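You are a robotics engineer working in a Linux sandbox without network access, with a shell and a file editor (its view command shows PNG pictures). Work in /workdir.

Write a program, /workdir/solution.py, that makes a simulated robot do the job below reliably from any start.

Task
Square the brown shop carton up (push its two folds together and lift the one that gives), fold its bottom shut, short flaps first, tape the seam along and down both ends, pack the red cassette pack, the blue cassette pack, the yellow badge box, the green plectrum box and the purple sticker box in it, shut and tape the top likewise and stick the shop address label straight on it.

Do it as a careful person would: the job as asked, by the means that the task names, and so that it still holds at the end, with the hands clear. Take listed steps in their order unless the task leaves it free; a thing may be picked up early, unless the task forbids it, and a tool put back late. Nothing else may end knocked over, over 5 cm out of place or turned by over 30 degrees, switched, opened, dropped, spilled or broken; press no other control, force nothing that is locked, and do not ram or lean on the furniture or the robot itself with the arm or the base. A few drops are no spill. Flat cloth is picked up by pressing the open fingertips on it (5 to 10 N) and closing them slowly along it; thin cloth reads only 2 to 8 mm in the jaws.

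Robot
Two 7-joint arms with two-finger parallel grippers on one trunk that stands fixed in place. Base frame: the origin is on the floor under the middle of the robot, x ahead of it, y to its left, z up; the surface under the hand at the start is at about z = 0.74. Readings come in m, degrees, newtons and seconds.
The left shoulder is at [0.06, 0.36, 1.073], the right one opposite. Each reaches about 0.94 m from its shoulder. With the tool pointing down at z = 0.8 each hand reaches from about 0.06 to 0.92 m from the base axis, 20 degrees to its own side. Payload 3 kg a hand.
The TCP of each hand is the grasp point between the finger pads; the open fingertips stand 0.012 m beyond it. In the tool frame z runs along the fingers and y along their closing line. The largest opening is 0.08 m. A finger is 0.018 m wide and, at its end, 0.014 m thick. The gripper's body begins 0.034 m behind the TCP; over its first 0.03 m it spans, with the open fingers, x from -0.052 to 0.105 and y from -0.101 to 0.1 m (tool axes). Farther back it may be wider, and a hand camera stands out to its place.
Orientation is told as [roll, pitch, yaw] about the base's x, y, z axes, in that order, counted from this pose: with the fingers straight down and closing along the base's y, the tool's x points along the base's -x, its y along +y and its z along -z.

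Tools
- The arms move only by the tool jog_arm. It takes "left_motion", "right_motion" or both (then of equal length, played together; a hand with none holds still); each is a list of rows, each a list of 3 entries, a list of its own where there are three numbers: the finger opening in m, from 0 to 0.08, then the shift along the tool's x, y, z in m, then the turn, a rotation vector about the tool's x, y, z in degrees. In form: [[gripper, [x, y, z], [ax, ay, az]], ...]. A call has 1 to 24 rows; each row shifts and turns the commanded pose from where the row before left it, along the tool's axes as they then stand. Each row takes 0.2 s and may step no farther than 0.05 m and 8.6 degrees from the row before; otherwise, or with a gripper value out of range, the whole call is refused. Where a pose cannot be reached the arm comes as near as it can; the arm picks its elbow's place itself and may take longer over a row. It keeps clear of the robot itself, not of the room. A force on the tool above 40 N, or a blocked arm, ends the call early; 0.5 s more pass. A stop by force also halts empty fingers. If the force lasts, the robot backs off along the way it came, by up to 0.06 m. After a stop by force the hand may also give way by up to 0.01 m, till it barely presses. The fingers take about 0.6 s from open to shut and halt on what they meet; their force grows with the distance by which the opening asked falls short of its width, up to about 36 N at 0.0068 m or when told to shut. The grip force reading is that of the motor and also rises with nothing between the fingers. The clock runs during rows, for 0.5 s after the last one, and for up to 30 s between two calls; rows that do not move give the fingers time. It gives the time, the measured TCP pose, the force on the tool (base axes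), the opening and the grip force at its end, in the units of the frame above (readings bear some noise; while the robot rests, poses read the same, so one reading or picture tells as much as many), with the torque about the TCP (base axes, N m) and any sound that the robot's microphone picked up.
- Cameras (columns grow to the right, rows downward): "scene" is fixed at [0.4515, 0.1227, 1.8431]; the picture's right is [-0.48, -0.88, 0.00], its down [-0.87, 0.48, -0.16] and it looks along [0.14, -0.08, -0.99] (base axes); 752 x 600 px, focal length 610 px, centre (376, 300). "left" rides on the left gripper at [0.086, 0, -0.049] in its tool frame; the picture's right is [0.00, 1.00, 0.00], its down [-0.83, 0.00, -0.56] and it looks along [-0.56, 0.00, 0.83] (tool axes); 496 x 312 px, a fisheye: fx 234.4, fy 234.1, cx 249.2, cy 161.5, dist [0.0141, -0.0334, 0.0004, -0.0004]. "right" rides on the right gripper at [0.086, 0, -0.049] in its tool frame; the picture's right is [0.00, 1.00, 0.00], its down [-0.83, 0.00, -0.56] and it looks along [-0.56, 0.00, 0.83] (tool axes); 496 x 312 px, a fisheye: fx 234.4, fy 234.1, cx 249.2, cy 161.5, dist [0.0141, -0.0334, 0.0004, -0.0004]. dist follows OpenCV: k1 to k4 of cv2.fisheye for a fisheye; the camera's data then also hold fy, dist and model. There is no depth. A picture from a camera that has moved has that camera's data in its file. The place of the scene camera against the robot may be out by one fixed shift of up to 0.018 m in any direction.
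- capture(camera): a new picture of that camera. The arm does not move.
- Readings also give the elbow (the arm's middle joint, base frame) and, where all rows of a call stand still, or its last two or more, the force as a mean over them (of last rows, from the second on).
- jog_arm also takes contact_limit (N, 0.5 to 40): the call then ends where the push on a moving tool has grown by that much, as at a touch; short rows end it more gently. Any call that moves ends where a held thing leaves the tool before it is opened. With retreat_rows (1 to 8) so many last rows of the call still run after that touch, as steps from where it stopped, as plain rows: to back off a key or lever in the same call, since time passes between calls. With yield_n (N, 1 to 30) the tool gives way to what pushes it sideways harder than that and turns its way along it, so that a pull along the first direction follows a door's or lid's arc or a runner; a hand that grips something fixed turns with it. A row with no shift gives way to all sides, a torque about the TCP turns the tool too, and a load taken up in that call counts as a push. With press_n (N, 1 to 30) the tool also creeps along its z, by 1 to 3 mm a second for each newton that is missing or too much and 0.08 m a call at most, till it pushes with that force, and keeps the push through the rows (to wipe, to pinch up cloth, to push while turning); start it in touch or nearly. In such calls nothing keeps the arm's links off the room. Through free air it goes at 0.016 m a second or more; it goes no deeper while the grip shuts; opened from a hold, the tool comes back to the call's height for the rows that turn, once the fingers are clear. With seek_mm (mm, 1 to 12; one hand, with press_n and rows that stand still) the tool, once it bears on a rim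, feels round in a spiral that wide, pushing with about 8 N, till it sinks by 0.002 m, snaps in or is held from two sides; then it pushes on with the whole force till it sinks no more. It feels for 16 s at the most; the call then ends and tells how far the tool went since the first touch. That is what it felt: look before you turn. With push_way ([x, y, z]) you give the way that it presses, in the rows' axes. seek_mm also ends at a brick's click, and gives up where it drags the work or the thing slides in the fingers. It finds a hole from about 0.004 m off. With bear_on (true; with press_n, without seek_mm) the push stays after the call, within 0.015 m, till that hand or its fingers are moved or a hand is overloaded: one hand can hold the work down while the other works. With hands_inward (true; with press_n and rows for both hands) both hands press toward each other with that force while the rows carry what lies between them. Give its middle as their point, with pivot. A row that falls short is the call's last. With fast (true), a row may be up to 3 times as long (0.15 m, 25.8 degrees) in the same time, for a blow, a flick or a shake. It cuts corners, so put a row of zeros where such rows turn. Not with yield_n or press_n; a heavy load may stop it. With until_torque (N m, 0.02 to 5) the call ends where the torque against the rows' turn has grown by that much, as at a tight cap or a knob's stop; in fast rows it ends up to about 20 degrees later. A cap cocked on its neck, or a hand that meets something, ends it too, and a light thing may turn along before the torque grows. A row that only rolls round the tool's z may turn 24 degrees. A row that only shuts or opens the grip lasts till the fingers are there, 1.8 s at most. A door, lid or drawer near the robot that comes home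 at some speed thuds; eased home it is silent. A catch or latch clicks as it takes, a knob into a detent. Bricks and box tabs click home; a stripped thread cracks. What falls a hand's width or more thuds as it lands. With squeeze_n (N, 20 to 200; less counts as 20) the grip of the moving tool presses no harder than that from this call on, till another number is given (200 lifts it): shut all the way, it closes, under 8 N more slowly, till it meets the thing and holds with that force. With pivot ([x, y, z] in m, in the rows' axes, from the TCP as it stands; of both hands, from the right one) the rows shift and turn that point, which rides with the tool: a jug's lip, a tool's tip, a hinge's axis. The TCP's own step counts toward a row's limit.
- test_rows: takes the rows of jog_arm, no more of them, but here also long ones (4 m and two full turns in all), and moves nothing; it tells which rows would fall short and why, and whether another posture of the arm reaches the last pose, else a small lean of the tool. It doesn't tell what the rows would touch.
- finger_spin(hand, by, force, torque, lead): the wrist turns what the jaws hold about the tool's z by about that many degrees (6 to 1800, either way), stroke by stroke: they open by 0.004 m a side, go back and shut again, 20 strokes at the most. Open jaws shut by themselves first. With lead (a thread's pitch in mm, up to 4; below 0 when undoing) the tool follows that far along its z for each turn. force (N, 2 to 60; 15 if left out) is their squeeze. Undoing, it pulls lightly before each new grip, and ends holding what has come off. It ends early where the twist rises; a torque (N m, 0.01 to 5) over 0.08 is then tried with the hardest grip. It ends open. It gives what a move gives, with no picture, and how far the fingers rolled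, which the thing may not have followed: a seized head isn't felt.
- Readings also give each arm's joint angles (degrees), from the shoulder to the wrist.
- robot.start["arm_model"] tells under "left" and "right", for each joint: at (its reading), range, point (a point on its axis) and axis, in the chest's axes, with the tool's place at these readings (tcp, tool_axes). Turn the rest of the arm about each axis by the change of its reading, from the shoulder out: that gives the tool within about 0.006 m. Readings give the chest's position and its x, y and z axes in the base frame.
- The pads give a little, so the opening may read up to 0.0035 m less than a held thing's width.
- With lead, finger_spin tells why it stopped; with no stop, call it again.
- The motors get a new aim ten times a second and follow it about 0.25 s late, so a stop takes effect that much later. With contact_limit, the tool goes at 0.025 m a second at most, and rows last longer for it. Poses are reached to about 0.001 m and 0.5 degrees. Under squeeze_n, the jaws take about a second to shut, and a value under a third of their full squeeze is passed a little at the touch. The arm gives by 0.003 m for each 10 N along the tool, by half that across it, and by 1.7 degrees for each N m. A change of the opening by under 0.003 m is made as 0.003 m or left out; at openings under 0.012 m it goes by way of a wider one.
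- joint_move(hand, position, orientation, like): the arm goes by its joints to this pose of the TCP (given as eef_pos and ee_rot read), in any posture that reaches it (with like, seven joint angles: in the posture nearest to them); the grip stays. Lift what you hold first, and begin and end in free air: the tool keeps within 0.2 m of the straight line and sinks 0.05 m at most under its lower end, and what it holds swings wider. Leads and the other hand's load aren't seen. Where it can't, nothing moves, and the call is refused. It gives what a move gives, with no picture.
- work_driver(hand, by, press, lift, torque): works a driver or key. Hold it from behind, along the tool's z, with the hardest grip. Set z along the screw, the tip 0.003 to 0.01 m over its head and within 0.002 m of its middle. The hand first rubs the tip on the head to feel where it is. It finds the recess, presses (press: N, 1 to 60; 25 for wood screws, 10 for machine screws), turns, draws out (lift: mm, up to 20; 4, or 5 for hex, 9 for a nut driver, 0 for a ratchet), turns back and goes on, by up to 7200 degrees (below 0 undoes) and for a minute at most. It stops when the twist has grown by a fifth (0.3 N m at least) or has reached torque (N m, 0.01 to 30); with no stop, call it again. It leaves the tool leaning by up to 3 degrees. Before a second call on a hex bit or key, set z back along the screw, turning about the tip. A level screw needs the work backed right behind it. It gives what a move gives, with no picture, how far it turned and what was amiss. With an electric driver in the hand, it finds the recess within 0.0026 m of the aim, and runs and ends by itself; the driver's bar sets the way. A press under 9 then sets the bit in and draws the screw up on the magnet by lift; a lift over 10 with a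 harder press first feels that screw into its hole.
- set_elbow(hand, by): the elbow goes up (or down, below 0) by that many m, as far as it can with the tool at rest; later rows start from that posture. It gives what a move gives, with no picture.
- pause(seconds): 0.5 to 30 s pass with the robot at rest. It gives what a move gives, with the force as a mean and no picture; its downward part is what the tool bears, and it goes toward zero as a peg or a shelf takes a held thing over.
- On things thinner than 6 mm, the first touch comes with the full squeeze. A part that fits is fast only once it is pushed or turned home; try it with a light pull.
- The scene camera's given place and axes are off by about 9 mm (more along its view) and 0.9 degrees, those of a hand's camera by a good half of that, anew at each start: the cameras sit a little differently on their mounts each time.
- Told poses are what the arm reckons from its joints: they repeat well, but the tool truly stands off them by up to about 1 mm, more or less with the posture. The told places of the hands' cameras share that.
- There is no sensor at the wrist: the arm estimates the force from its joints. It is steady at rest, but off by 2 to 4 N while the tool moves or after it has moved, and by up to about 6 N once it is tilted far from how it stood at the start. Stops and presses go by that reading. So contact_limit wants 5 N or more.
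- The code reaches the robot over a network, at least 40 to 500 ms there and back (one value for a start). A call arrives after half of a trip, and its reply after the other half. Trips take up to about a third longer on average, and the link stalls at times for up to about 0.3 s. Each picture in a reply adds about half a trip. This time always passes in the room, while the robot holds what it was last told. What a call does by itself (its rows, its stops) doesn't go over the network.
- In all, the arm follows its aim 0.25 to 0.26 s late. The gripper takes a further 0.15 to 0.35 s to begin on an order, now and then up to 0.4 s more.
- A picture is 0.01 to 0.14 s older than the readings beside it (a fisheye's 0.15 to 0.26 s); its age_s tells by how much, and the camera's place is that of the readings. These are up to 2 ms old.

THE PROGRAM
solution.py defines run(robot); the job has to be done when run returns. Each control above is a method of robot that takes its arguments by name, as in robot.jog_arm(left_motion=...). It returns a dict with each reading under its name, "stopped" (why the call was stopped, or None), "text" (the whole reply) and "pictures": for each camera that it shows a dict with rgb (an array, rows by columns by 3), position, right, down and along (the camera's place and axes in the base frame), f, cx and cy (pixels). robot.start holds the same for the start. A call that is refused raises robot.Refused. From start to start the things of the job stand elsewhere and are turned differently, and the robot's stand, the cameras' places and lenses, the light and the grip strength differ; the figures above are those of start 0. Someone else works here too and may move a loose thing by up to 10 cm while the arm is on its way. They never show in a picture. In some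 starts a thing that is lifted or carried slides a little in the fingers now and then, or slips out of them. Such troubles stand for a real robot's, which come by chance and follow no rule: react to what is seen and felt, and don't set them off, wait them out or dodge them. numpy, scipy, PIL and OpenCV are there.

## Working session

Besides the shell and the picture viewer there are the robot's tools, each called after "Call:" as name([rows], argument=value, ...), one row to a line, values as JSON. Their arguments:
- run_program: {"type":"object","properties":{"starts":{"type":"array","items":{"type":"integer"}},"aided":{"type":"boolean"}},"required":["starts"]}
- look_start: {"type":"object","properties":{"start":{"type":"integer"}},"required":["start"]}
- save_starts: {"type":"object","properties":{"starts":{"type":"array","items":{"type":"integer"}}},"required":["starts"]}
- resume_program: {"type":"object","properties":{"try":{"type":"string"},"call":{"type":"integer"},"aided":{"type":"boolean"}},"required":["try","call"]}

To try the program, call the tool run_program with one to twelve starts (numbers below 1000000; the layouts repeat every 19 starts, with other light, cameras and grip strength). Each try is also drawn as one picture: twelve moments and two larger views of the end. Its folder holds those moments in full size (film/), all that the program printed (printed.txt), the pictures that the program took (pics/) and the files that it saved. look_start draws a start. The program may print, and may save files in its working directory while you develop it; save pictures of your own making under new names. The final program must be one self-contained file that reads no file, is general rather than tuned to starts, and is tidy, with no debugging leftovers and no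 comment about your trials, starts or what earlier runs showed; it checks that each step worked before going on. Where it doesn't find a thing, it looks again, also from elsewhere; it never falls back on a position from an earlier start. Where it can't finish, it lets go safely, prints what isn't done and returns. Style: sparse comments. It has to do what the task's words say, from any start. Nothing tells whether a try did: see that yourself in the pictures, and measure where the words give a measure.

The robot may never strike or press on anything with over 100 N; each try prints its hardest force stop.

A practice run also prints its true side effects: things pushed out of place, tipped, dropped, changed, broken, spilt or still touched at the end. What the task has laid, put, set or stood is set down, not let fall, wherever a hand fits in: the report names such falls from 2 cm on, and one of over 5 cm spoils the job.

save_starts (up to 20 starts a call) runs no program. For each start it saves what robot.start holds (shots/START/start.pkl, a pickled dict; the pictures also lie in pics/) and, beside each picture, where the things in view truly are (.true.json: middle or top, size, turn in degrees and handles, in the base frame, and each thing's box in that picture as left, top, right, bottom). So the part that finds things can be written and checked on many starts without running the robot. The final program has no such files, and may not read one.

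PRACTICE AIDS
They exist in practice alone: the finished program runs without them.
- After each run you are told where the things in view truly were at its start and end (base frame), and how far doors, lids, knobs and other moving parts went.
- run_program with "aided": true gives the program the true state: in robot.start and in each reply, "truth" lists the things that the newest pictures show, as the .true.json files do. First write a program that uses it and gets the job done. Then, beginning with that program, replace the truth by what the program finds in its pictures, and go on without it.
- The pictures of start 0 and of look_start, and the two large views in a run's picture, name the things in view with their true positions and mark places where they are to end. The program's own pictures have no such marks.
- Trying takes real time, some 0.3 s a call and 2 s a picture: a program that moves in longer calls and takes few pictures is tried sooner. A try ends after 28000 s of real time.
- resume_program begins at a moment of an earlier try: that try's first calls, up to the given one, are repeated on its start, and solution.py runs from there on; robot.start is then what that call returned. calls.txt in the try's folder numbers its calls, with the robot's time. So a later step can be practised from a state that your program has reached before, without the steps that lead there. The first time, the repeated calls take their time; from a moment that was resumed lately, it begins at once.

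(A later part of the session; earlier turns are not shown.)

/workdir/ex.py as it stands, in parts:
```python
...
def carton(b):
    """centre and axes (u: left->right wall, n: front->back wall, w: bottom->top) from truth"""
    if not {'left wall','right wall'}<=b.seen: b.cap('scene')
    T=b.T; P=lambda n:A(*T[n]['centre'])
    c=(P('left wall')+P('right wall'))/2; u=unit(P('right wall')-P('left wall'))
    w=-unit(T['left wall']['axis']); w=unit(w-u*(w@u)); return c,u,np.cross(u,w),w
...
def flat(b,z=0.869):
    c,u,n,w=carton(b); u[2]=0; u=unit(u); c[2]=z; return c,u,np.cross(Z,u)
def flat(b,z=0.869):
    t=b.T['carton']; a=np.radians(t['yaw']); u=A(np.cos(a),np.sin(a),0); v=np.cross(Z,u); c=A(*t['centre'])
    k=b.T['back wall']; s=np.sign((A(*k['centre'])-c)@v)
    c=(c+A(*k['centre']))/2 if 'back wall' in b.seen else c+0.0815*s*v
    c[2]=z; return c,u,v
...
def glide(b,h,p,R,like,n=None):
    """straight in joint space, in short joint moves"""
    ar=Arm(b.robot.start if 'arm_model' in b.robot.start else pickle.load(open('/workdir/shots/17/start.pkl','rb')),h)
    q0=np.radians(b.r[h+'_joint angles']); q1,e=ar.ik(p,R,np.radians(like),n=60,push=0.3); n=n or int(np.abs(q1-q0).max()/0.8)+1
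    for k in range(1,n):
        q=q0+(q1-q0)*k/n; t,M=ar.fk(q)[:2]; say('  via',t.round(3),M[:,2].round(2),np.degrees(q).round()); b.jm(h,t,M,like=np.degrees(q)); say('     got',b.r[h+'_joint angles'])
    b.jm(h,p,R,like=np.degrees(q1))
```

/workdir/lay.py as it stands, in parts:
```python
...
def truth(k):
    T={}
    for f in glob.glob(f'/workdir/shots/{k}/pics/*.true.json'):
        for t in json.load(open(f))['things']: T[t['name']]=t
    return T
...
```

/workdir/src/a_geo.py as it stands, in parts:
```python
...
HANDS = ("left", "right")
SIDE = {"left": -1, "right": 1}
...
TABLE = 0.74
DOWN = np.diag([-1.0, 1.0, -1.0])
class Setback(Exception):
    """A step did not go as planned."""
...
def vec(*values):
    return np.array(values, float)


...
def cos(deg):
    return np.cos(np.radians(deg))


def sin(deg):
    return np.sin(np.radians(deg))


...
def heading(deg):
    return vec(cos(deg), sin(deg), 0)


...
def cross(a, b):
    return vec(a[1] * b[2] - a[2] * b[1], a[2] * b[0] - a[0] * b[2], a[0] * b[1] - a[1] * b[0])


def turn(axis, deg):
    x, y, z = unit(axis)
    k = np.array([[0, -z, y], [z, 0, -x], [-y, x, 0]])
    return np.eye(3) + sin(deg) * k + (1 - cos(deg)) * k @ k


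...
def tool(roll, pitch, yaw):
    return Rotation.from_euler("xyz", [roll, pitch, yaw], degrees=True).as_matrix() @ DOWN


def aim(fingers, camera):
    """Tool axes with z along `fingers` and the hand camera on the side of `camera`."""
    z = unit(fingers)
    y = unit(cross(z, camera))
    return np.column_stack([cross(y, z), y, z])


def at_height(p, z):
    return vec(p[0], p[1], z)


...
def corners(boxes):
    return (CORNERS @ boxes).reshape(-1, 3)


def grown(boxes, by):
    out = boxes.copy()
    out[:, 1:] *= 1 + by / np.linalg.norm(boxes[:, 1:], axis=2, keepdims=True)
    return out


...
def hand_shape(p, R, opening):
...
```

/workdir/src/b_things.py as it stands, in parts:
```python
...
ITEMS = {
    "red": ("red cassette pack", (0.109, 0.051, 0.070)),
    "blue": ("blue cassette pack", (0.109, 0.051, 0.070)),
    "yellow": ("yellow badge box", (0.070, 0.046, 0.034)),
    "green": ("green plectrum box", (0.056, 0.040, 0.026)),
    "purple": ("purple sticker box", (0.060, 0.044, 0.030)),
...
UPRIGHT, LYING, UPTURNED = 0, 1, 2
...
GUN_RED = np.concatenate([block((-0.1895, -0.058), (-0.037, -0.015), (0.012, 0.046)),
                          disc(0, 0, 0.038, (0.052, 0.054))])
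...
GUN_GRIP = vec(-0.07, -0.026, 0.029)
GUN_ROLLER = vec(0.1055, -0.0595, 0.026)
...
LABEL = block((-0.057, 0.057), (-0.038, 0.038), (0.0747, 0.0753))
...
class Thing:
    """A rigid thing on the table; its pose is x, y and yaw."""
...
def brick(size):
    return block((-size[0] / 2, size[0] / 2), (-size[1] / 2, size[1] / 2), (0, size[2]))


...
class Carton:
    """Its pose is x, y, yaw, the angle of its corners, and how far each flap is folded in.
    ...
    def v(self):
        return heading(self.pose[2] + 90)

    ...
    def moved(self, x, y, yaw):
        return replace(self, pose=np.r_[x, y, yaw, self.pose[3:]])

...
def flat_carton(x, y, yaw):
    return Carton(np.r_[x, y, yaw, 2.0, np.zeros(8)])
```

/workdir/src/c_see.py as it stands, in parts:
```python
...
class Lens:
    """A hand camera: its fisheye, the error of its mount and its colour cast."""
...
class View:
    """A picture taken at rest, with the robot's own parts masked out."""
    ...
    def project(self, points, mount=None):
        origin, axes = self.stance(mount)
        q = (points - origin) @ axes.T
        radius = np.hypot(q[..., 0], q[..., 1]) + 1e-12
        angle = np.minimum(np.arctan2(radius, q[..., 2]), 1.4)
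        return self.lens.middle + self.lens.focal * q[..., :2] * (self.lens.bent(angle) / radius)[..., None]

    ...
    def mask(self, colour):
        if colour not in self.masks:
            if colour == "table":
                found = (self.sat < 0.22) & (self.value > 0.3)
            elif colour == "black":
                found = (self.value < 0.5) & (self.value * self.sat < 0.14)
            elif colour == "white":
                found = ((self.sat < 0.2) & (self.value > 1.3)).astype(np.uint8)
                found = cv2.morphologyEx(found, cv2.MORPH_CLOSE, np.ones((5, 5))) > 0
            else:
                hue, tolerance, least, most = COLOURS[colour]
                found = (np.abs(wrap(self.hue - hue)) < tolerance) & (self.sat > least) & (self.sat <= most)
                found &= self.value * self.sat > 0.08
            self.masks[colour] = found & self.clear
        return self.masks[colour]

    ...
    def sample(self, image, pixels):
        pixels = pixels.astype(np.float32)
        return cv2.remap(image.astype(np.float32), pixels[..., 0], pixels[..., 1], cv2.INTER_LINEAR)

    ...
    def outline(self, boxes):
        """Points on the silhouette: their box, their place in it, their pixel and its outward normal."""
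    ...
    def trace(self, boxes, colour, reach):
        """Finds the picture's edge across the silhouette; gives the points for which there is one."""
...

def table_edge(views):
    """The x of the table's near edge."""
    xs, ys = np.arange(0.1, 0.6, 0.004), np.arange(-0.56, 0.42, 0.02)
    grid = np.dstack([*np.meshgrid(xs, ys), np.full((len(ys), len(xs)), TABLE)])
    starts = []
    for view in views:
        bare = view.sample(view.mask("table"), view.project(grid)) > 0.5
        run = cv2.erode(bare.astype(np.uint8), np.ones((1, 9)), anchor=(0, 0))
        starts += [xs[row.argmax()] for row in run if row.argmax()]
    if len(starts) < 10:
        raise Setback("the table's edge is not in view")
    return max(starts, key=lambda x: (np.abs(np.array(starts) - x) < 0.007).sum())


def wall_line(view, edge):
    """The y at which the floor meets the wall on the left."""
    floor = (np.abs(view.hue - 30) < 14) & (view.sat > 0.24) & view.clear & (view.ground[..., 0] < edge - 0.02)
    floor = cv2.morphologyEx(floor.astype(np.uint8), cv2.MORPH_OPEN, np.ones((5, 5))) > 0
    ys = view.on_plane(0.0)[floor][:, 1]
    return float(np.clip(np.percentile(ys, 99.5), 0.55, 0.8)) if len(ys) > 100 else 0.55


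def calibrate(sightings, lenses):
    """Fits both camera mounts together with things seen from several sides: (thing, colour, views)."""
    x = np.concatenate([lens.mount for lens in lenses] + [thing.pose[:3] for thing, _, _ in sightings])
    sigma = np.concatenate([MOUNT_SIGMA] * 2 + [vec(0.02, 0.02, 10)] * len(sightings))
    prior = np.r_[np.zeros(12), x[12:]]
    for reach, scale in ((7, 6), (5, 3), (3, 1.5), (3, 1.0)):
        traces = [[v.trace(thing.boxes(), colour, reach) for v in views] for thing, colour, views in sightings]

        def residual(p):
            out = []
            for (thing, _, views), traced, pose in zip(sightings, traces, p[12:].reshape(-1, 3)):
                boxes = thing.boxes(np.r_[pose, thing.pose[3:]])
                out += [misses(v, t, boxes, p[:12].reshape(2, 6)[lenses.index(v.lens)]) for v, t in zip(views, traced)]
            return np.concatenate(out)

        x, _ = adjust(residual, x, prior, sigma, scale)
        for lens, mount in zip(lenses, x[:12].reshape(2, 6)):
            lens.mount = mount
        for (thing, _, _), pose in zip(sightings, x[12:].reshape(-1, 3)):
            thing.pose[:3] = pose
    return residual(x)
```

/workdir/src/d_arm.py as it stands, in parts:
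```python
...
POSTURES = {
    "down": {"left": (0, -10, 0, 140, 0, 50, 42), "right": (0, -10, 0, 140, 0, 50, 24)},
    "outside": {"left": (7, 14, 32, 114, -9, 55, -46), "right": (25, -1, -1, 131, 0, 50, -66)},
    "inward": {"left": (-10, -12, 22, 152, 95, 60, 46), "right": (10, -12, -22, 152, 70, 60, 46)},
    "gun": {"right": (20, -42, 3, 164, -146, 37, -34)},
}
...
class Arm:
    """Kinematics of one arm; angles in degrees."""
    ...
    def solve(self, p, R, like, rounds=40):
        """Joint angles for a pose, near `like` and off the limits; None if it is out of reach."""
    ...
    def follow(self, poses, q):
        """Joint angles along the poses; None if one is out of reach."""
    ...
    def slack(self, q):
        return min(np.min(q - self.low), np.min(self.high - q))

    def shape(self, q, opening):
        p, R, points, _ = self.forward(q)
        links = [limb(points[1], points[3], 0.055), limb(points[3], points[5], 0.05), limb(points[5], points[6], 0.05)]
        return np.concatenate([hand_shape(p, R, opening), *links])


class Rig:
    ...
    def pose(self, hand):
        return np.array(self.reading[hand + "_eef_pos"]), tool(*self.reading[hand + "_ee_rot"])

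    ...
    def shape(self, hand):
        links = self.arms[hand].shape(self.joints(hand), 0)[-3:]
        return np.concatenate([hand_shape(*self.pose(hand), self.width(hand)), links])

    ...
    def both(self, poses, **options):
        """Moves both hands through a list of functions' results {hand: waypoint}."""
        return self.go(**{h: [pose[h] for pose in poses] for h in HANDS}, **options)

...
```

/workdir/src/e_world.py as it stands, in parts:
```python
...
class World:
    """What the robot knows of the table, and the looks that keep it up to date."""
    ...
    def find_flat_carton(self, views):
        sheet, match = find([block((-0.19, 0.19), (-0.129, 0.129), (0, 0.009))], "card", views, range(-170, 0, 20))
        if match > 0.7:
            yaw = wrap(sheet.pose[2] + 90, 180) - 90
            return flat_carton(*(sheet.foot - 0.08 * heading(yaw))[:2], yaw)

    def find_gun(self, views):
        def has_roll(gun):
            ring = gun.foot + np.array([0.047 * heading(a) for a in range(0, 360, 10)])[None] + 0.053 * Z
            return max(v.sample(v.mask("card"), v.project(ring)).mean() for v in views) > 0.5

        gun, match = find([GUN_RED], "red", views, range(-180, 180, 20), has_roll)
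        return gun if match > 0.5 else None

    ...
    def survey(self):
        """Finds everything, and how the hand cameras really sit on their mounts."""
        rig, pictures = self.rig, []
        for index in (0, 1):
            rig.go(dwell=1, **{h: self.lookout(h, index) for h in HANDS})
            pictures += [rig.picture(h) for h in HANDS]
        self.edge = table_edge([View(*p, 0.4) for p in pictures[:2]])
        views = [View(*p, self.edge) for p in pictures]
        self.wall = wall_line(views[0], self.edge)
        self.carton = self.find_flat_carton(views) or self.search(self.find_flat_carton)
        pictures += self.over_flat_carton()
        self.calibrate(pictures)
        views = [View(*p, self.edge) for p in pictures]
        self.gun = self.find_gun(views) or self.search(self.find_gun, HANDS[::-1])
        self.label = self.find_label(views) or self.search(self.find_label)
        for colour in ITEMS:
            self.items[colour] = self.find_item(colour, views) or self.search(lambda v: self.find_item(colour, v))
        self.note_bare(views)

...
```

```bash
cd /workdir; cat > logs.sh <<'E'
n=$(ls -d runs/* | tail -1 | cut -c6-8); for d in runs/${n}_*; do echo "== $d $(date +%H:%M)"; cut -c1-${2:-220} $d/log.txt | tail -${1:-40}; done
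E
chmod +x logs.sh; ./logs.sh
```

```text
== runs/079_start27 02:35
edge 0.412 wall 0.8 calls 9 red tape gun:- shop:-1,-1,0 red:1,1,-1 blue:-1,-1,-1 yellow:1,0,-0 green:0,1,1 purple:-1,2,0 []
== runs/079_start29 02:35
Traceback (most recent call last):
  File "solution.py", line 995, in run
    try: w.survey()
         ~~~~~~~~^^
  File "solution.py", line 928, in survey
    self.carton = self.find_flat_carton(views) or self.search(self.find_flat_carton)
                                                  ~~~~~~~~~~~^^^^^^^^^^^^^^^^^^^^^^^
  File "solution.py", line 910, in search
    raise Setback("a thing is nowhere in view")
<run_path>.Setback: a thing is nowhere in view

edge 0.564 wall 0.8 calls 53 red tape gun:- shop address label:- red cassette pack:- blue cassette pack:- yellow badge box:- green plectrum box:- purple sticker box:- []
```

```bash
cd /workdir; cat > tsee.py <<'E'
import sys,pickle,time,glob; sys.path.insert(0,'/workdir/src')
import importlib,os
_m=importlib.import_module(os.path.basename(sorted(glob.glob('/workdir/src/[a-z]_*.py'))[-1])[:-3]); globals().update({k:v for k,v in _m.__dict__.items() if not k.startswith('__')})
np.set_printoptions(linewidth=200,suppress=True,precision=3)
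class _U(pickle.Unpickler):
    def find_class(s,m,n): return globals()[n] if 'run_path' in m or m=='__main__' else super().find_class(m,n)
def unp(f): return _U(open(f,'rb')).load()
def pic(f,edge=0.25):
    d=unp(f); L=Lens(d['pic']); L.mount=d['mount']; L.grey=d['grey']; v=View(d['pic'],L,d['body'],edge); v.T=d['T']; v.hand=d['hand']; return v
def pics(run,ns=None,edge=0.25):
    d=glob.glob(f'/workdir/runs/{run}*')[0]
    return [pic(f,edge) for f in (sorted(glob.glob(d+'/p0*.pkl')) if ns is None else [f'{d}/p{n:04d}.pkl' for n in ns])]
def draw(v,items=(),s=1,gain=110):
    im=np.clip(v.rgb*gain,0,255); im[~v.clear]*=0.6; im=cv2.resize(im.astype(np.uint8),None,fx=s,fy=s,interpolation=cv2.INTER_CUBIC)
    for boxes,col in items:
        for P,c in ((v.outline(boxes)[2],(0,255,255)),(v.trace(boxes,col,3)[2],(255,0,255))):
            for p in P: cv2.circle(im,tuple(np.round((p+0.5)*s-0.5).astype(int).tolist()),0 if c[0]==0 or s<2 else 1,c,-1)
    return im
def save(im,cols=2,f='/workdir/v/a.png'):
    if isinstance(im,list):
        im=im+[im[0]*0]*(-len(im)%cols); im=np.vstack([np.hstack(im[i:i+cols]) for i in range(0,len(im),cols)])
    cv2.imwrite(f,np.ascontiguousarray(im[...,::-1]))
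E
cat > /tmp/m.py <<'E'
import sys; sys.path.insert(0,'/workdir')
from tsee import *
V=pics('079_start27',[2,5,6],0.41)+pics('079_start29',[2],0.27); o=[draw(v) for v in V]
for i,e in((0,.41),(3,.27)):
    view=V[i]; floor = (np.abs(view.hue - 30) < 14) & (view.sat > 0.24) & view.clear & (view.ground[..., 0] < e - 0.02); o[i][floor]=(255,0,0)
save(o)
E
python3 /tmp/m.py
```

```text
(no output)
```

View /workdir/v/a.png

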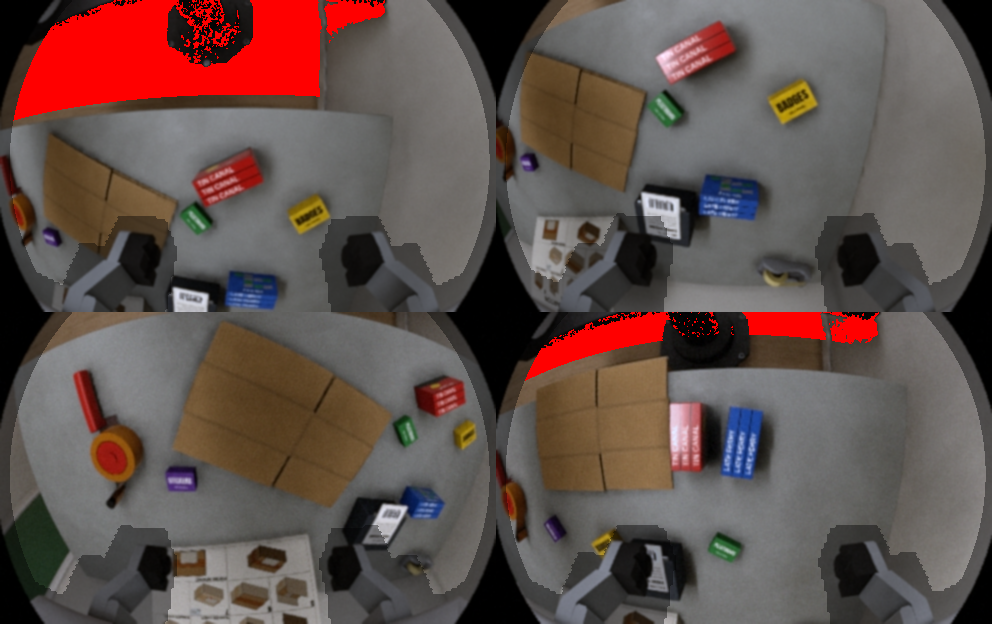

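```bash
cd /workdir/src; python3 - <<'E'
s=open('c_see.py').read()
a=s.index("def table_edge("); b=s.index("def calibrate(")
s=s[:a]+'''def table_edge(views):
    """The x of the table's near edge."""
    xs, ys = np.arange(0.1, 0.55, 0.004), np.arange(-0.7, 0.48, 0.02)
    grid = np.dstack([*np.meshgrid(xs, ys), np.full((len(ys), len(xs)), TABLE)])
    starts = []
    for view in views:
        pixels = view.project(grid)
        bare = cv2.erode((view.sample(view.mask("table"), pixels) > 0.5).astype(np.uint8), np.ones((1, 9)), anchor=(0, 0))
        floor = view.sample(view.mask("floor"), pixels) > 0.5
        starts += [xs[i] for i, row in zip(bare.argmax(1), floor) if i > 4 and row[i - 4]]
    votes = [(np.abs(np.array(starts) - x) < 0.009).sum() for x in xs]
    if max(votes) < 8:
        raise Setback("the table's edge is not in view")
    first = next(x for x, count in zip(xs, votes) if count > 0.5 * max(votes))
    return float(np.median([x for x in starts if abs(x - first) < 0.02]))


def wall_line(view):
    """The y at which the floor meets the wall on the left."""
    xs, ys = np.arange(-0.3, 0.4, 0.02), np.arange(0.45, 0.8, 0.005)
    pixels = view.project(np.dstack([*np.meshgrid(xs, ys), np.zeros((len(ys), len(xs)))]))
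    floor = view.sample(view.mask("floor"), pixels) > 0.5
    ends = [ys[np.argmin(np.r_[line[:-1], False])] for line in floor.T if line[:5].all()]
    return float(np.median(ends)) if ends else 0.55


'''+s[b:]
s=s.replace('''    "tape":''','''    "floor": (30, 14, 0.22, 1.0),\n    "tape":''')
s=s.replace("found &= self.value * self.sat > 0.08","found &= self.value * self.sat > (0.04 if colour == \"floor\" else 0.08)")
open('c_see.py','w').write(s)
s=open('e_world.py').read()
s=s.replace("wall_line(views[0], self.edge)","wall_line(views[0])")
open('e_world.py','w').write(s)
E
cd /workdir; cat > mklay.py <<'E'
from tsee import *
import lay
class Rb:
    Refused=Exception
    def __init__(s,st): s.start=st
O={}
for k in range(19):
    st=pickle.load(open(f'/workdir/shots/{k}/start.pkl','rb')); w=World(Rb(st)); T=lay.truth(k); rig=w.rig
    P=[(st['pictures'][h],rig.lenses[h],grown(np.concatenate([rig.shape(a)[:8] for a in HANDS])[[0,4,5,6,7,8,12,13,14,15]],.005)) for h in HANDS]
    if k<8:
        d=pickle.load(open(f'/workdir/runs/078_start{k+19}/data.pkl','rb')); L={h:Lens(d['D'][i]['pic']) for i,h in enumerate(HANDS)}
        P=[(e['pic'],L[e['hand']],hand_shape(np.array(e['r'][e['hand']+'_eef_pos']),tool(*e['r'][e['hand']+'_ee_rot']),0.005)[[0,4,5,6,7]]) for e in d['D'][:2]]; T.update({t['name']:t for t in d['T'].values()})
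    if k in(8,10): V=pics(f'079_start{k+19}',[2,3],.4); e=table_edge(V); V=pics(f'079_start{k+19}',[2,3,5,6],e); T.update({t['name']:t for v in V for t in v.T.values()})
    else:
        try: e=table_edge([View(*p,0.4) for p in P])
        except Setback: e=np.nan
        V=[View(*p,e if e==e else .25) for p in P]
    g=w.find_gun(V); t=T.get('red tape gun')
    if t: g=Thing(GUN_RED,np.r_[(np.array(t['centre'])+turn(Z,t['yaw'])@vec(.036,.009,0))[:2],t['yaw']])
    t=T.get('brown shop carton inside'); c=flat_carton(*(np.array(t['top'])+0.042*heading(t['yaw']+90))[:2],t['yaw']) if t else w.find_flat_carton(V)
    t=T['shop address label']; l=Thing(LABEL,np.r_[t['centre'][:2],t['yaw']+90])
    O[k]=dict(edge=e,wall=wall_line(V[0]),gun=g,carton=c,label=l,items={c:Thing(brick(sz),np.r_[T[n]['centre'][:2],T[n]['yaw']]) for c,(n,sz) in ITEMS.items()})
    print(k,round(e,3),round(O[k]['wall'],2),g and g.pose,c and c.pose[:3],l.pose)
pickle.dump(O,open('/workdir/layouts.pkl','wb'))
E
python3 mklay.py
```

```text
0 0.312 0.68 [ 0.571 -0.355 11.   ] [  0.499  -0.033 -88.   ] [ 0.761  0.152 -5.   ]
1 0.32 0.64 [ 0.676 -0.449  3.   ] [  0.45   -0.009 -59.   ] [  0.739   0.177 -16.   ]
2 0.416 0.71 None [   0.619    0.019 -115.   ] [  0.798   0.208 -37.   ]
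3 0.316 0.66 [ 0.658 -0.455  6.   ] [  0.505  -0.061 -70.   ] [  0.615   0.201 -30.   ]
4 0.324 0.62 [ 0.669 -0.436 12.   ] [  0.47   -0.082 -88.   ] [0.645 0.118 0.   ]
5 0.316 0.57 [ 0.555 -0.576 21.   ] [   0.481   -0.12  -101.   ] [  0.718   0.058 -13.   ]
6 0.268 0.66 [  0.615  -0.43  -11.   ] [  0.43  -0.03 -53.  ] [ 0.639  0.125 13.   ]
7 0.222 0.54 [ 0.458 -0.541 10.   ] [  0.41  -0.12 -90.  ] [0.605 0.07  0.   ]
8 0.416 0.57 [ 0.684 -0.504  9.153] [   0.677   -0.097 -115.   ] [ 0.842  0.069 -9.   ]
9 nan 0.55 [ 0.633 -0.562  0.781] [  0.607  -0.193 -71.   ] [ 0.72  0.03 -1.  ]
10 0.324 0.62 [ 0.592 -0.503 25.   ] [  0.421  -0.049 -89.   ] [ 0.691  0.005 -2.   ]
11 0.424 0.55 [ 0.763 -0.487  8.857] [   0.612   -0.145 -109.   ] [ 0.846  0.026 29.   ]
12 nan 0.55 [ 0.528 -0.508  6.731] [   0.466   -0.097 -110.   ] [ 0.711  0.085 -1.   ]
13 0.42 0.61 [ 0.651 -0.547  6.991] [  0.597  -0.05  -81.   ] [ 0.838  0.134 -1.   ]
14 0.536 0.55 [ 0.519 -0.302  8.   ] [  0.401   0.042 -88.   ] [0.675 0.131 5.   ]
15 0.54 0.55 None [  0.41  -0.12 -90.  ] [0.605 0.07  0.   ]
16 0.316 0.55 [  0.567  -0.431 -15.138] [  0.51  -0.02 -90.  ] [0.705 0.17  0.   ]
17 nan 0.55 [ 0.647 -0.405 27.909] [  0.472   0.067 -92.   ] [ 0.677  0.302 16.   ]
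18 0.42 0.55 [ 0.757 -0.561 25.289] [  0.581  -0.147 -86.   ] [ 0.724  0.118 -8.   ]
```

```bash
cd /workdir/src; cat > f_poses.py <<'E'
from e_world import *
# ---------------------------------------------------------------- hand poses at the carton
# u runs along the carton from the left hand to the right one, v away from the robot.

TIP = np.array([(x, y, 0.012) for x in (-0.009, 0.009) for y in (-0.012, 0.012)])
WALL = 0.113
LID = 0.0505


def pair(pose, carton, *args, **options):
    return {h: pose(carton, h, *args, **options) for h in HANDS}


def lifted(pose, by):
    return (pose[0] + by * Z, *pose[1:])


def tip_at(point, R, into):
    """The pose that puts the foremost corner of the shut fingers at a point."""
    tips = TIP @ R.T
    return point - tips[np.argmax(tips @ into)], R, 0.0


def drag_pose(carton, hand, up=0.0):
    """Fingertips on top of the flat carton."""
    out = SIDE[hand] * carton.u
    return at_height(carton.centre + 0.08 * carton.u + 0.088 * out, TABLE + 0.0205 + up), aim(-Z, out), 0.05


def fold_pose(carton, hand, angle, overlap=0.0, slide=0.0, up=0.0):
    """A hand at its fold while the carton opens to `angle` and its left fold slides to the right."""
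    u, v = carton.u, carton.v
    fold = at_height(carton.pose, TABLE + up) + (slide * (1 - cos(min(angle, 84))) / (1 - cos(84)) - 0.11) * u
    if hand == "left":
        lean = np.interp(angle, [45, 80], [0, 32])
        R = turn(v, -lean) @ aim(-Z, -u)
        height = np.interp(angle, [5, 24], [0.0012, 0.003]) + 0.018 * sin(lean)
        return fold + (overlap - 0.003 * sin(angle)) * u + height * Z - R @ vec(-0.009, 0, 0.012), R, 0.03
    R = turn(v, -np.interp(angle, [20, 80], [0, 48])) @ aim(-Z, u)
    fold += (0.22 + 0.16 * cos(angle) - overlap) * u + (0.003 + 0.163 * sin(angle)) * Z
    return fold - R @ vec(-0.009, 0, np.interp(angle, [2, 45, 80], [0.005, 0.003, 0.002])), R, 0.03


def pinch_pose(carton, hand, point, roll, off):
    """Shut fingers against an end wall at `point`, the hand rolled about the carton's length."""
    out = SIDE[hand] * carton.u
    spin = turn(carton.u, -roll)
    p, R, _ = tip_at((WALL + off) * out, aim(0.1 * carton.v - cos(25) * out - sin(25) * Z, Z), -out)
    return point + spin @ p, spin @ R, 0.0


def flip_pose(carton, hand, goal, quarter, t, off=-0.003, up=0.0):
    """The pinched carton at share `t` of a quarter turn (or of none) on its way to `goal`."""
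    now = carton.moved(*(carton.pose[:3] + t * (goal - carton.pose[:3])))
    grip = {1: (0, -0.025, 0), 0: (0, 0, 0.02), -1: (0, 0.02, 0.045) if carton.roll % 2 else (0, 0, 0.01)}[quarter]
    hull = np.array([(0, y, z) for y in (-0.083, 0.083) for z in (-0.05 if carton.sealed else -0.128, 0.128)])
    height = -(hull @ turn(X, -90 * (carton.roll + quarter * t)).T)[:, 2].min()
    point = at_height(now.pose, TABLE + height + up) + turn(Z, now.pose[2]) @ turn(X, -90 * quarter * t) @ grip
    return pinch_pose(now, hand, point, {1: -15, 0: 10, -1: 75}[quarter] + 90 * quarter * t, off)


def straddle_pose(carton, hand, angle, opening=0.08, roll=None, lift=0.0, back=0.0):
    """One finger folds the short flap to `angle`; the other stands outside the near long flap."""
    c, v, out = carton.centre, carton.v, SIDE[hand] * carton.u
    R = aim(-cos(15) * out - sin(15) * Z, Z)
    R = turn(cross(R[:, 0], v), roll or np.interp(angle, [30, 92], [18, 36])) @ R
    face, rise = cos(angle) * out + sin(angle) * Z, cos(angle) * Z - sin(angle) * out
    point = c + 0.11 * out + 0.044 * Z + np.interp(angle, [0, 90], [0.04, 0.022]) * rise
    point += (0.003 + lift - 0.004 * sin(angle) ** 4) * face
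    inner = np.sign(R[:, 1] @ v)
    tips = np.array([R @ vec(x, inner * (opening / 2 + y), 0.012) for x in (-0.009, 0.009) for y in (0, 0.0135)])
    p = point - tips[np.argmin(tips @ face)]
    return p - (0.026 + (p + tips.mean(0) - c) @ v) * v + back * out, R, opening


def seam_pose(carton, angle, along, lean, off=0.0, radius=0.066):
    """The left hand's far finger on the far long flap; once the jaws span the seam, they hold both."""
    c, u, v = carton.centre, carton.u, carton.v
    R = aim(lean * u - Z, -u)
    point = c + along * u + 0.08 * v + 0.048 * Z + radius * (cos(angle) * Z - sin(angle) * v)
    point += (0.003 + off) * (cos(angle) * v + sin(angle) * Z)
    opening = min(0.08, 2 * (point - c) @ v)
    return point - R @ vec(0.009, 0, 0.012) - opening / 2 * v, R, opening


def flap_pose(carton, hand, long, angle, side, off=0.0, up=0.0):
    """Shut fingers on a top flap that leans out by `angle`: inside it (side -1) or outside (+1)."""
    end = SIDE[hand] * carton.u
    out = SIDE[hand] * carton.v if long else end
    hinge = carton.centre + (0.08 * out + 0.048 * Z + 0.025 * end if long else 0.11 * out + 0.044 * Z)
    rise, face = cos(angle) * Z + sin(angle) * out, side * (cos(angle) * out - sin(angle) * Z)
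    lean = (0.25 if side > 0 else 0.15) if long else (0.4 if side > 0 else 0.0)
    R = aim(-Z - 0.25 * end - lean * out, end)
    corner = np.sign(R.T @ -face)[:2] * ((0, 0.0145) if long else (0.009, 0))
    point = hinge + (0.08 * rise + 0.018 * R[:, 2] if R[:, 2] @ face > 0 else 0.062 * rise) + 0.0015 * face
    if side > 0:
        off += np.interp(angle, [35, 80], [0, 0.014])
    return point - R @ vec(*corner, 0.012) + up * Z + off * side * out, R, 0.0


def gun_pose(carton, grasp, along, height, lean):
    """The pose that puts the gun's roller at a place on the seam's plane, leaning to the left."""
    u = carton.u
    axes = aim(carton.v, cos(lean) * Z - sin(lean) * u) @ DOWN
    R = axes @ grasp[1].T
    return carton.centre + along * u + height * Z - axes @ GUN_ROLLER - R @ grasp[0], R, 0.0


def roller_pose(carton, grasp, mark, lean, force=5.5, least=0.004, off=0.0):
    """The gun pressing its roller on the tape's way, allowing for how the arm gives.

    Marks below 0 are metres down the right wall, 0 to 1 is its corner, 1 to 2 the lid,
    2 to 3 the left corner, and above 3 metres down the left wall.
    """
    angle = np.interp(mark, [0, 1, 2, 3], [0, 90, 90, 180])
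    face = vec(cos(angle), sin(angle))
    place = vec(np.interp(mark, [1, 2], [0.1095, -0.1095]), 0.0475 + min(mark, 0, 3 - mark)) + (0.015 + off) * face
    stiff = vec(sin(lean + 10.8), -cos(lean + 10.8))
    give = np.outer(stiff, stiff) / 2500 + (np.eye(2) - np.outer(stiff, stiff)) / 450
    force = max(force, least / (face @ give @ face))
    return gun_pose(carton, grasp, *(place - give @ (force * face - (0, 1))), lean)


def look_pose(carton, hand):
    """The hand camera looks at the carton from beyond its end."""
    out = SIDE[hand] * carton.u
    low = carton.sealed and carton.roll == UPRIGHT
    return at_height(carton.centre + 0.23 * out, 1.0 if low else 1.07), aim(-Z - 0.3 * out, out), 0.08


def work_room(place):
    """The room that the carton and the hands take near the table, from squaring to the last flap."""
    standing = Carton(np.r_[place, 90, np.zeros(8)], UPTURNED)
    lying = replace(standing, roll=LYING).moved(*lying_place(place))
    spread = Carton(np.r_[place, 90, [90] * 4, -125, -125, -110, -110], UPRIGHT, True)
    poses = [flip_pose(lying, h, place, 1, t, off) for h in HANDS for t, off in ((0, 0.03), (0, 0), (1, 0), (1, 0.03))]
    for start, goal in ((standing, lying.pose[:3]), (lying, place)):
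        sealed = replace(start, sealed=True)
        poses += [flip_pose(sealed, h, goal, -1, t, off) for h in HANDS for t in (0, 0.5, 1) for off in (0, 0.03)]
    for h in HANDS:
        poses += [straddle_pose(spread, h, a) for a in (-25, 45, 92)]
        poses += [straddle_pose(spread, h, 92, 0.034, 60, back=back) for back in (0, 0.07)]
        poses += [flap_pose(spread, h, long, 80, 1) for long in (0, 1)]
    return np.concatenate([*(hand_shape(*p) for p in poses), standing.boxes(), lying.boxes(), spread.boxes()])


def lying_place(place):
    return np.r_[place[:2] - 0.03 * heading(place[2] + 90)[:2], place[2]]


def squaring_room(flat, slide):
    poses = [fold_pose(flat, h, angle, -0.008, slide) for h in HANDS for angle in (2, 24, 45, 62, 84)]
    poses.append(fold_pose(flat, "left", 84, -0.02, slide))
    return np.concatenate([*(hand_shape(*p) for p in poses), flat.boxes()])
E
cd /workdir; cat > /tmp/m.py <<'E'
import sys; sys.path.insert(0,'/workdir')
from tsee import *
st=pickle.load(open('/workdir/shots/17/start.pkl','rb')); AR={h:Arm(st,h) for h in HANDS}
G=turn(Y,-18).T@DOWN; grasp=(-G@GUN_GRIP,G)
def chk(h,poses,like):
    a=AR[h]; q=a.solve(*poses[0][:2],POSTURES[like][h])
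    P=q is not None and a.follow(poses,q)
    if not P: return 'XX'
    y=max(corners(a.shape(q,0))[:,1].max() for q in P)
    return f'{min(a.slack(q) for q in P):2.0f}'+('!' if y>0.55 else '')
for cx in (.40,.44,.48,.52,.56,.60):
  for cy in (-.16,-.1,-.04,.02):
    pl=vec(cx,cy,-90); S=Carton(np.r_[pl,90,np.zeros(8)],2); Ly=replace(S,roll=1).moved(*lying_place(pl)); U=replace(S,roll=0,sealed=True); T=np.linspace(0,1,7); o=f'{cx:.2f} {cy:5.2f}'
    for n,f,lk in [('flip',lambda h:[flip_pose(Ly,h,pl,1,0,.04,.1)]+[flip_pose(Ly,h,pl,1,t) for t in T]+[flip_pose(Ly,h,pl,1,1,.04,.1)],'inward'),
        ('back',lambda h:[flip_pose(replace(Ly,sealed=True),h,pl,-1,t) for t in T],'inward'),
        ('strad',lambda h:[straddle_pose(S,h,0,lift=.05)]+[straddle_pose(S,h,a) for a in (0,45,92)]+[straddle_pose(S,h,92,.03,60,back=b) for b in (0,.07)],'inward'),
        ('top',lambda h:[straddle_pose(U,h,-25,lift=.05)]+[straddle_pose(U,h,a) for a in (0,45,92)]+[straddle_pose(U,h,92,.03,60,back=b) for b in (0,.07)],'inward'),
        ('flaps',lambda h:[flap_pose(U,h,l,a,s) for l in (0,1) for s in (-1,1) for a in (0,80,110)],'outside'),
        ('look',lambda h:[look_pose(S,h),look_pose(U,h)],'outside')]:
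        o+=f' {n} '+'/'.join(chk(h,f(h),lk) for h in HANDS)
    for C in (S,U): o+=' tape '+chk('right',[gun_pose(C,grasp,.14,.12,8)]+[roller_pose(C,grasp,k,p) for k,p in ((-.048,8),(0,8),(1.3,8),(1.6,30),(2,57),(3,70),(3.05,70),(3.05,34))],'gun')
    print(o)
E
python3 /tmp/m.py
```

```text
0.40 -0.16 flip  6/ 7 back 19/14 strad 13/ 5 top 18/10 flaps 20/ 8 look 25/14 tape XX tape XX
0.40 -0.10 flip  8/ 3 back 21/13 strad  7/ 3 top 14/ 8 flaps 20/ 9 look 20/13 tape  1 tape XX
0.40 -0.04 flip  5/ 2 back 18/13 strad  4/ 3 top 11/ 8 flaps 15/12 look 16/12 tape  5 tape  4
0.40  0.02 flip  2/ 4 back 14/16 strad  4/ 3 top  9/10 flaps  0/16 look 14/14 tape 12 tape  9
0.44 -0.16 flip  4/13 back 16/20 strad 19/12 top 24/16 flaps 26/16 look 31/21 tape  3 tape  0
0.44 -0.10 flip  6/10 back 18/19 strad 14/10 top 20/14 flaps 23/17 look 26/19 tape  6 tape  5
0.44 -0.04 flip  7/ 9 back 19/19 strad 11/10 top 17/15 flaps 19/19 look 23/19 tape 11 tape 10
0.44  0.02 flip  9/10 back 20/21 strad 10/10 top 15/16 flaps  8/22 look 21/21 tape 17 tape 15
0.48 -0.16 flip  1/17 back 12/26 strad 25/19 top 30/22 flaps 32/23 look 37/28 tape  9 tape  7
0.48 -0.10 flip  3/14 back 14/24 strad 20/17 top 26/21 flaps 28/24 look 32/26 tape 12 tape 11
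0.48 -0.04 flip  5/11 back 16/22 strad 18/17 top 23/21 flaps 21/26 look 29/26 tape 17 tape 16
0.48  0.02 flip  7/ 8 back 17/19 strad 17/17 top 21/22 flaps 10/29 look 27/28 tape 22 tape 20
0.52 -0.16 flip XX/15 back  9/24 strad 31/26 top 36/29 flaps 34/30 look 43/35 tape 14 tape  7
0.52 -0.10 flip  1/12 back 11/21 strad 27/24 top 32/28 flaps 29/31 look 39/33 tape 19 tape 17
0.52 -0.04 flip  3/ 9 back 12/19 strad 25/24 top 30/28 flaps 21/33 look 36/33 tape 23 tape 22
0.52  0.02 flip  5/ 6 back 14/16 strad 24/24 top 28/29 flaps 12/36 look 34/35 tape 27 tape 26
0.56 -0.16 flip XX/13 back  5/20 strad 28/30 top 37/36 flaps 37/38 look 50/43 tape 12 tape  5
0.56 -0.10 flip XX/ 9 back  7/18 strad 27/29 top 36/34 flaps 31/38 look 46/41 tape 22 tape 16
0.56 -0.04 flip  0/ 7 back  9/15 strad 27/28 top 36/34 flaps 24/40 look 43/41 tape 29 tape 26
0.56  0.02 flip  2/ 4 back 11/13 strad 28/27 top 35/35 flaps 16/32 look 41/42 tape 33 tape 23
0.60 -0.16 flip XX/ 9 back  1/16 strad 24/28 top 32/35 flaps 39/37 look 58/51 tape  9 tape  4
0.60 -0.10 flip XX/ 6 back  4/14 strad 24/26 top 32/34 flaps 33/32 look 54/49 tape 20 tape 14
0.60 -0.04 flip XX/ 4 back  6/12 strad 24/25 top 32/33 flaps 28/XX look 51/49 tape 31 tape 24
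0.60  0.02 flip XX/ 1 back  8/ 9 strad 25/24 top 32/32 flaps 21/XX look 49/50 tape 27 tape XX
```

```bash
cd /workdir; cat > /tmp/m.py <<'E'
import sys; sys.path.insert(0,'/workdir')
from tsee import *
import f_poses
st=pickle.load(open('/workdir/shots/17/start.pkl','rb')); AR={h:Arm(st,h) for h in HANDS}
def chk(h,poses):
    a=AR[h]; q=a.solve(*poses[0][:2],POSTURES['inward'][h]); P=q is not None and a.follow(poses,q)
    if not P: return 'XX'
    M=np.array([np.minimum(q-a.low,a.high-q) for q in P]); return f'{M.min():2.0f}j{M.min(0).argmin()+1}'
for side in (0.1,0.0,-0.1):
 for r0 in (-15,-25):
  def pp(carton, hand, point, roll, off):
    out = SIDE[hand] * carton.u
    spin = turn(carton.u, -roll-r0-15)
    p, R, _ = tip_at((WALL + off) * out, aim(side * carton.v - cos(25) * out - sin(25) * Z, Z), -out)
    return point + spin @ p, spin @ R, 0.0
  f_poses.pinch_pose=pp; o=f'{side:4} {r0}'
  for cx,cy in ((.44,-.12),(.44,0),(.5,-.06),(.56,-.12),(.56,0)):
    pl=vec(cx,cy,-90); S=Carton(np.r_[pl,90,np.zeros(8)],2); Ly=replace(S,roll=1).moved(*lying_place(pl)); T=np.linspace(0,1,7)
    a=lambda h:[flip_pose(Ly,h,pl,1,t) for t in T]+[flip_pose(Ly,h,pl,1,1,.03)]; b=lambda h:[flip_pose(replace(Ly,sealed=True),h,pl,-1,t) for t in T]
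    o+=' | '+' '.join(chk(h,f(h)) for f in (a,b) for h in HANDS)
  print(o,'low',[round(min(corners(hand_shape(*p))[:,2].min() for p in f('left')),3) for f in (a,b)])
E
python3 /tmp/m.py
```

```text
 0.1 -15 | 13j7 17j4 17j7 19j4 | 17j7 18j4 20j7 20j4 | 10j7 18j7 14j7 21j7 |  3j7 16j7  6j7 19j7 |  7j7 11j7 10j7 14j7 low [np.float64(0.786), np.float64(0.761)]
 0.1 -25 | 22j7 15j4 26j7 18j4 | 17j4 16j4 20j4 19j4 | 19j7 24j4 22j7 27j4 | 11j7 25j7 15j7 27j7 | 16j7 20j7 19j7 22j7 low [np.float64(0.776), np.float64(0.763)]
 0.0 -15 | 17j7 16j4 21j7 19j4 | 20j7 17j4 23j4 20j4 | 14j7 21j7 17j7 23j7 |  7j7 18j7 10j7 21j7 | 11j7 13j7 13j7 16j7 low [np.float64(0.78), np.float64(0.755)]
 0.0 -25 | 25j7 14j4 29j7 17j4 | 19j4 16j4 22j4 18j4 | 22j7 23j4 25j7 26j4 | 15j7 27j7 18j7 29j7 | 19j7 22j7 21j7 25j7 low [np.float64(0.778), np.float64(0.761)]
-0.1 -15 | 20j7 18j4 23j7 21j4 | 20j4 20j4 22j4 22j4 | 16j7 24j7 19j7 27j7 |  9j7 21j7 12j7 24j7 | 13j7 17j7 15j7 19j7 low [np.float64(0.788), np.float64(0.773)]
-0.1 -25 | 28j7 17j4 30j4 19j4 | 19j4 18j4 21j4 21j4 | 24j7 26j4 28j7 28j4 | 18j7 30j7 20j7 32j7 | 21j7 25j7 24j7 28j7 low [np.float64(0.771), np.float64(0.758)]
```

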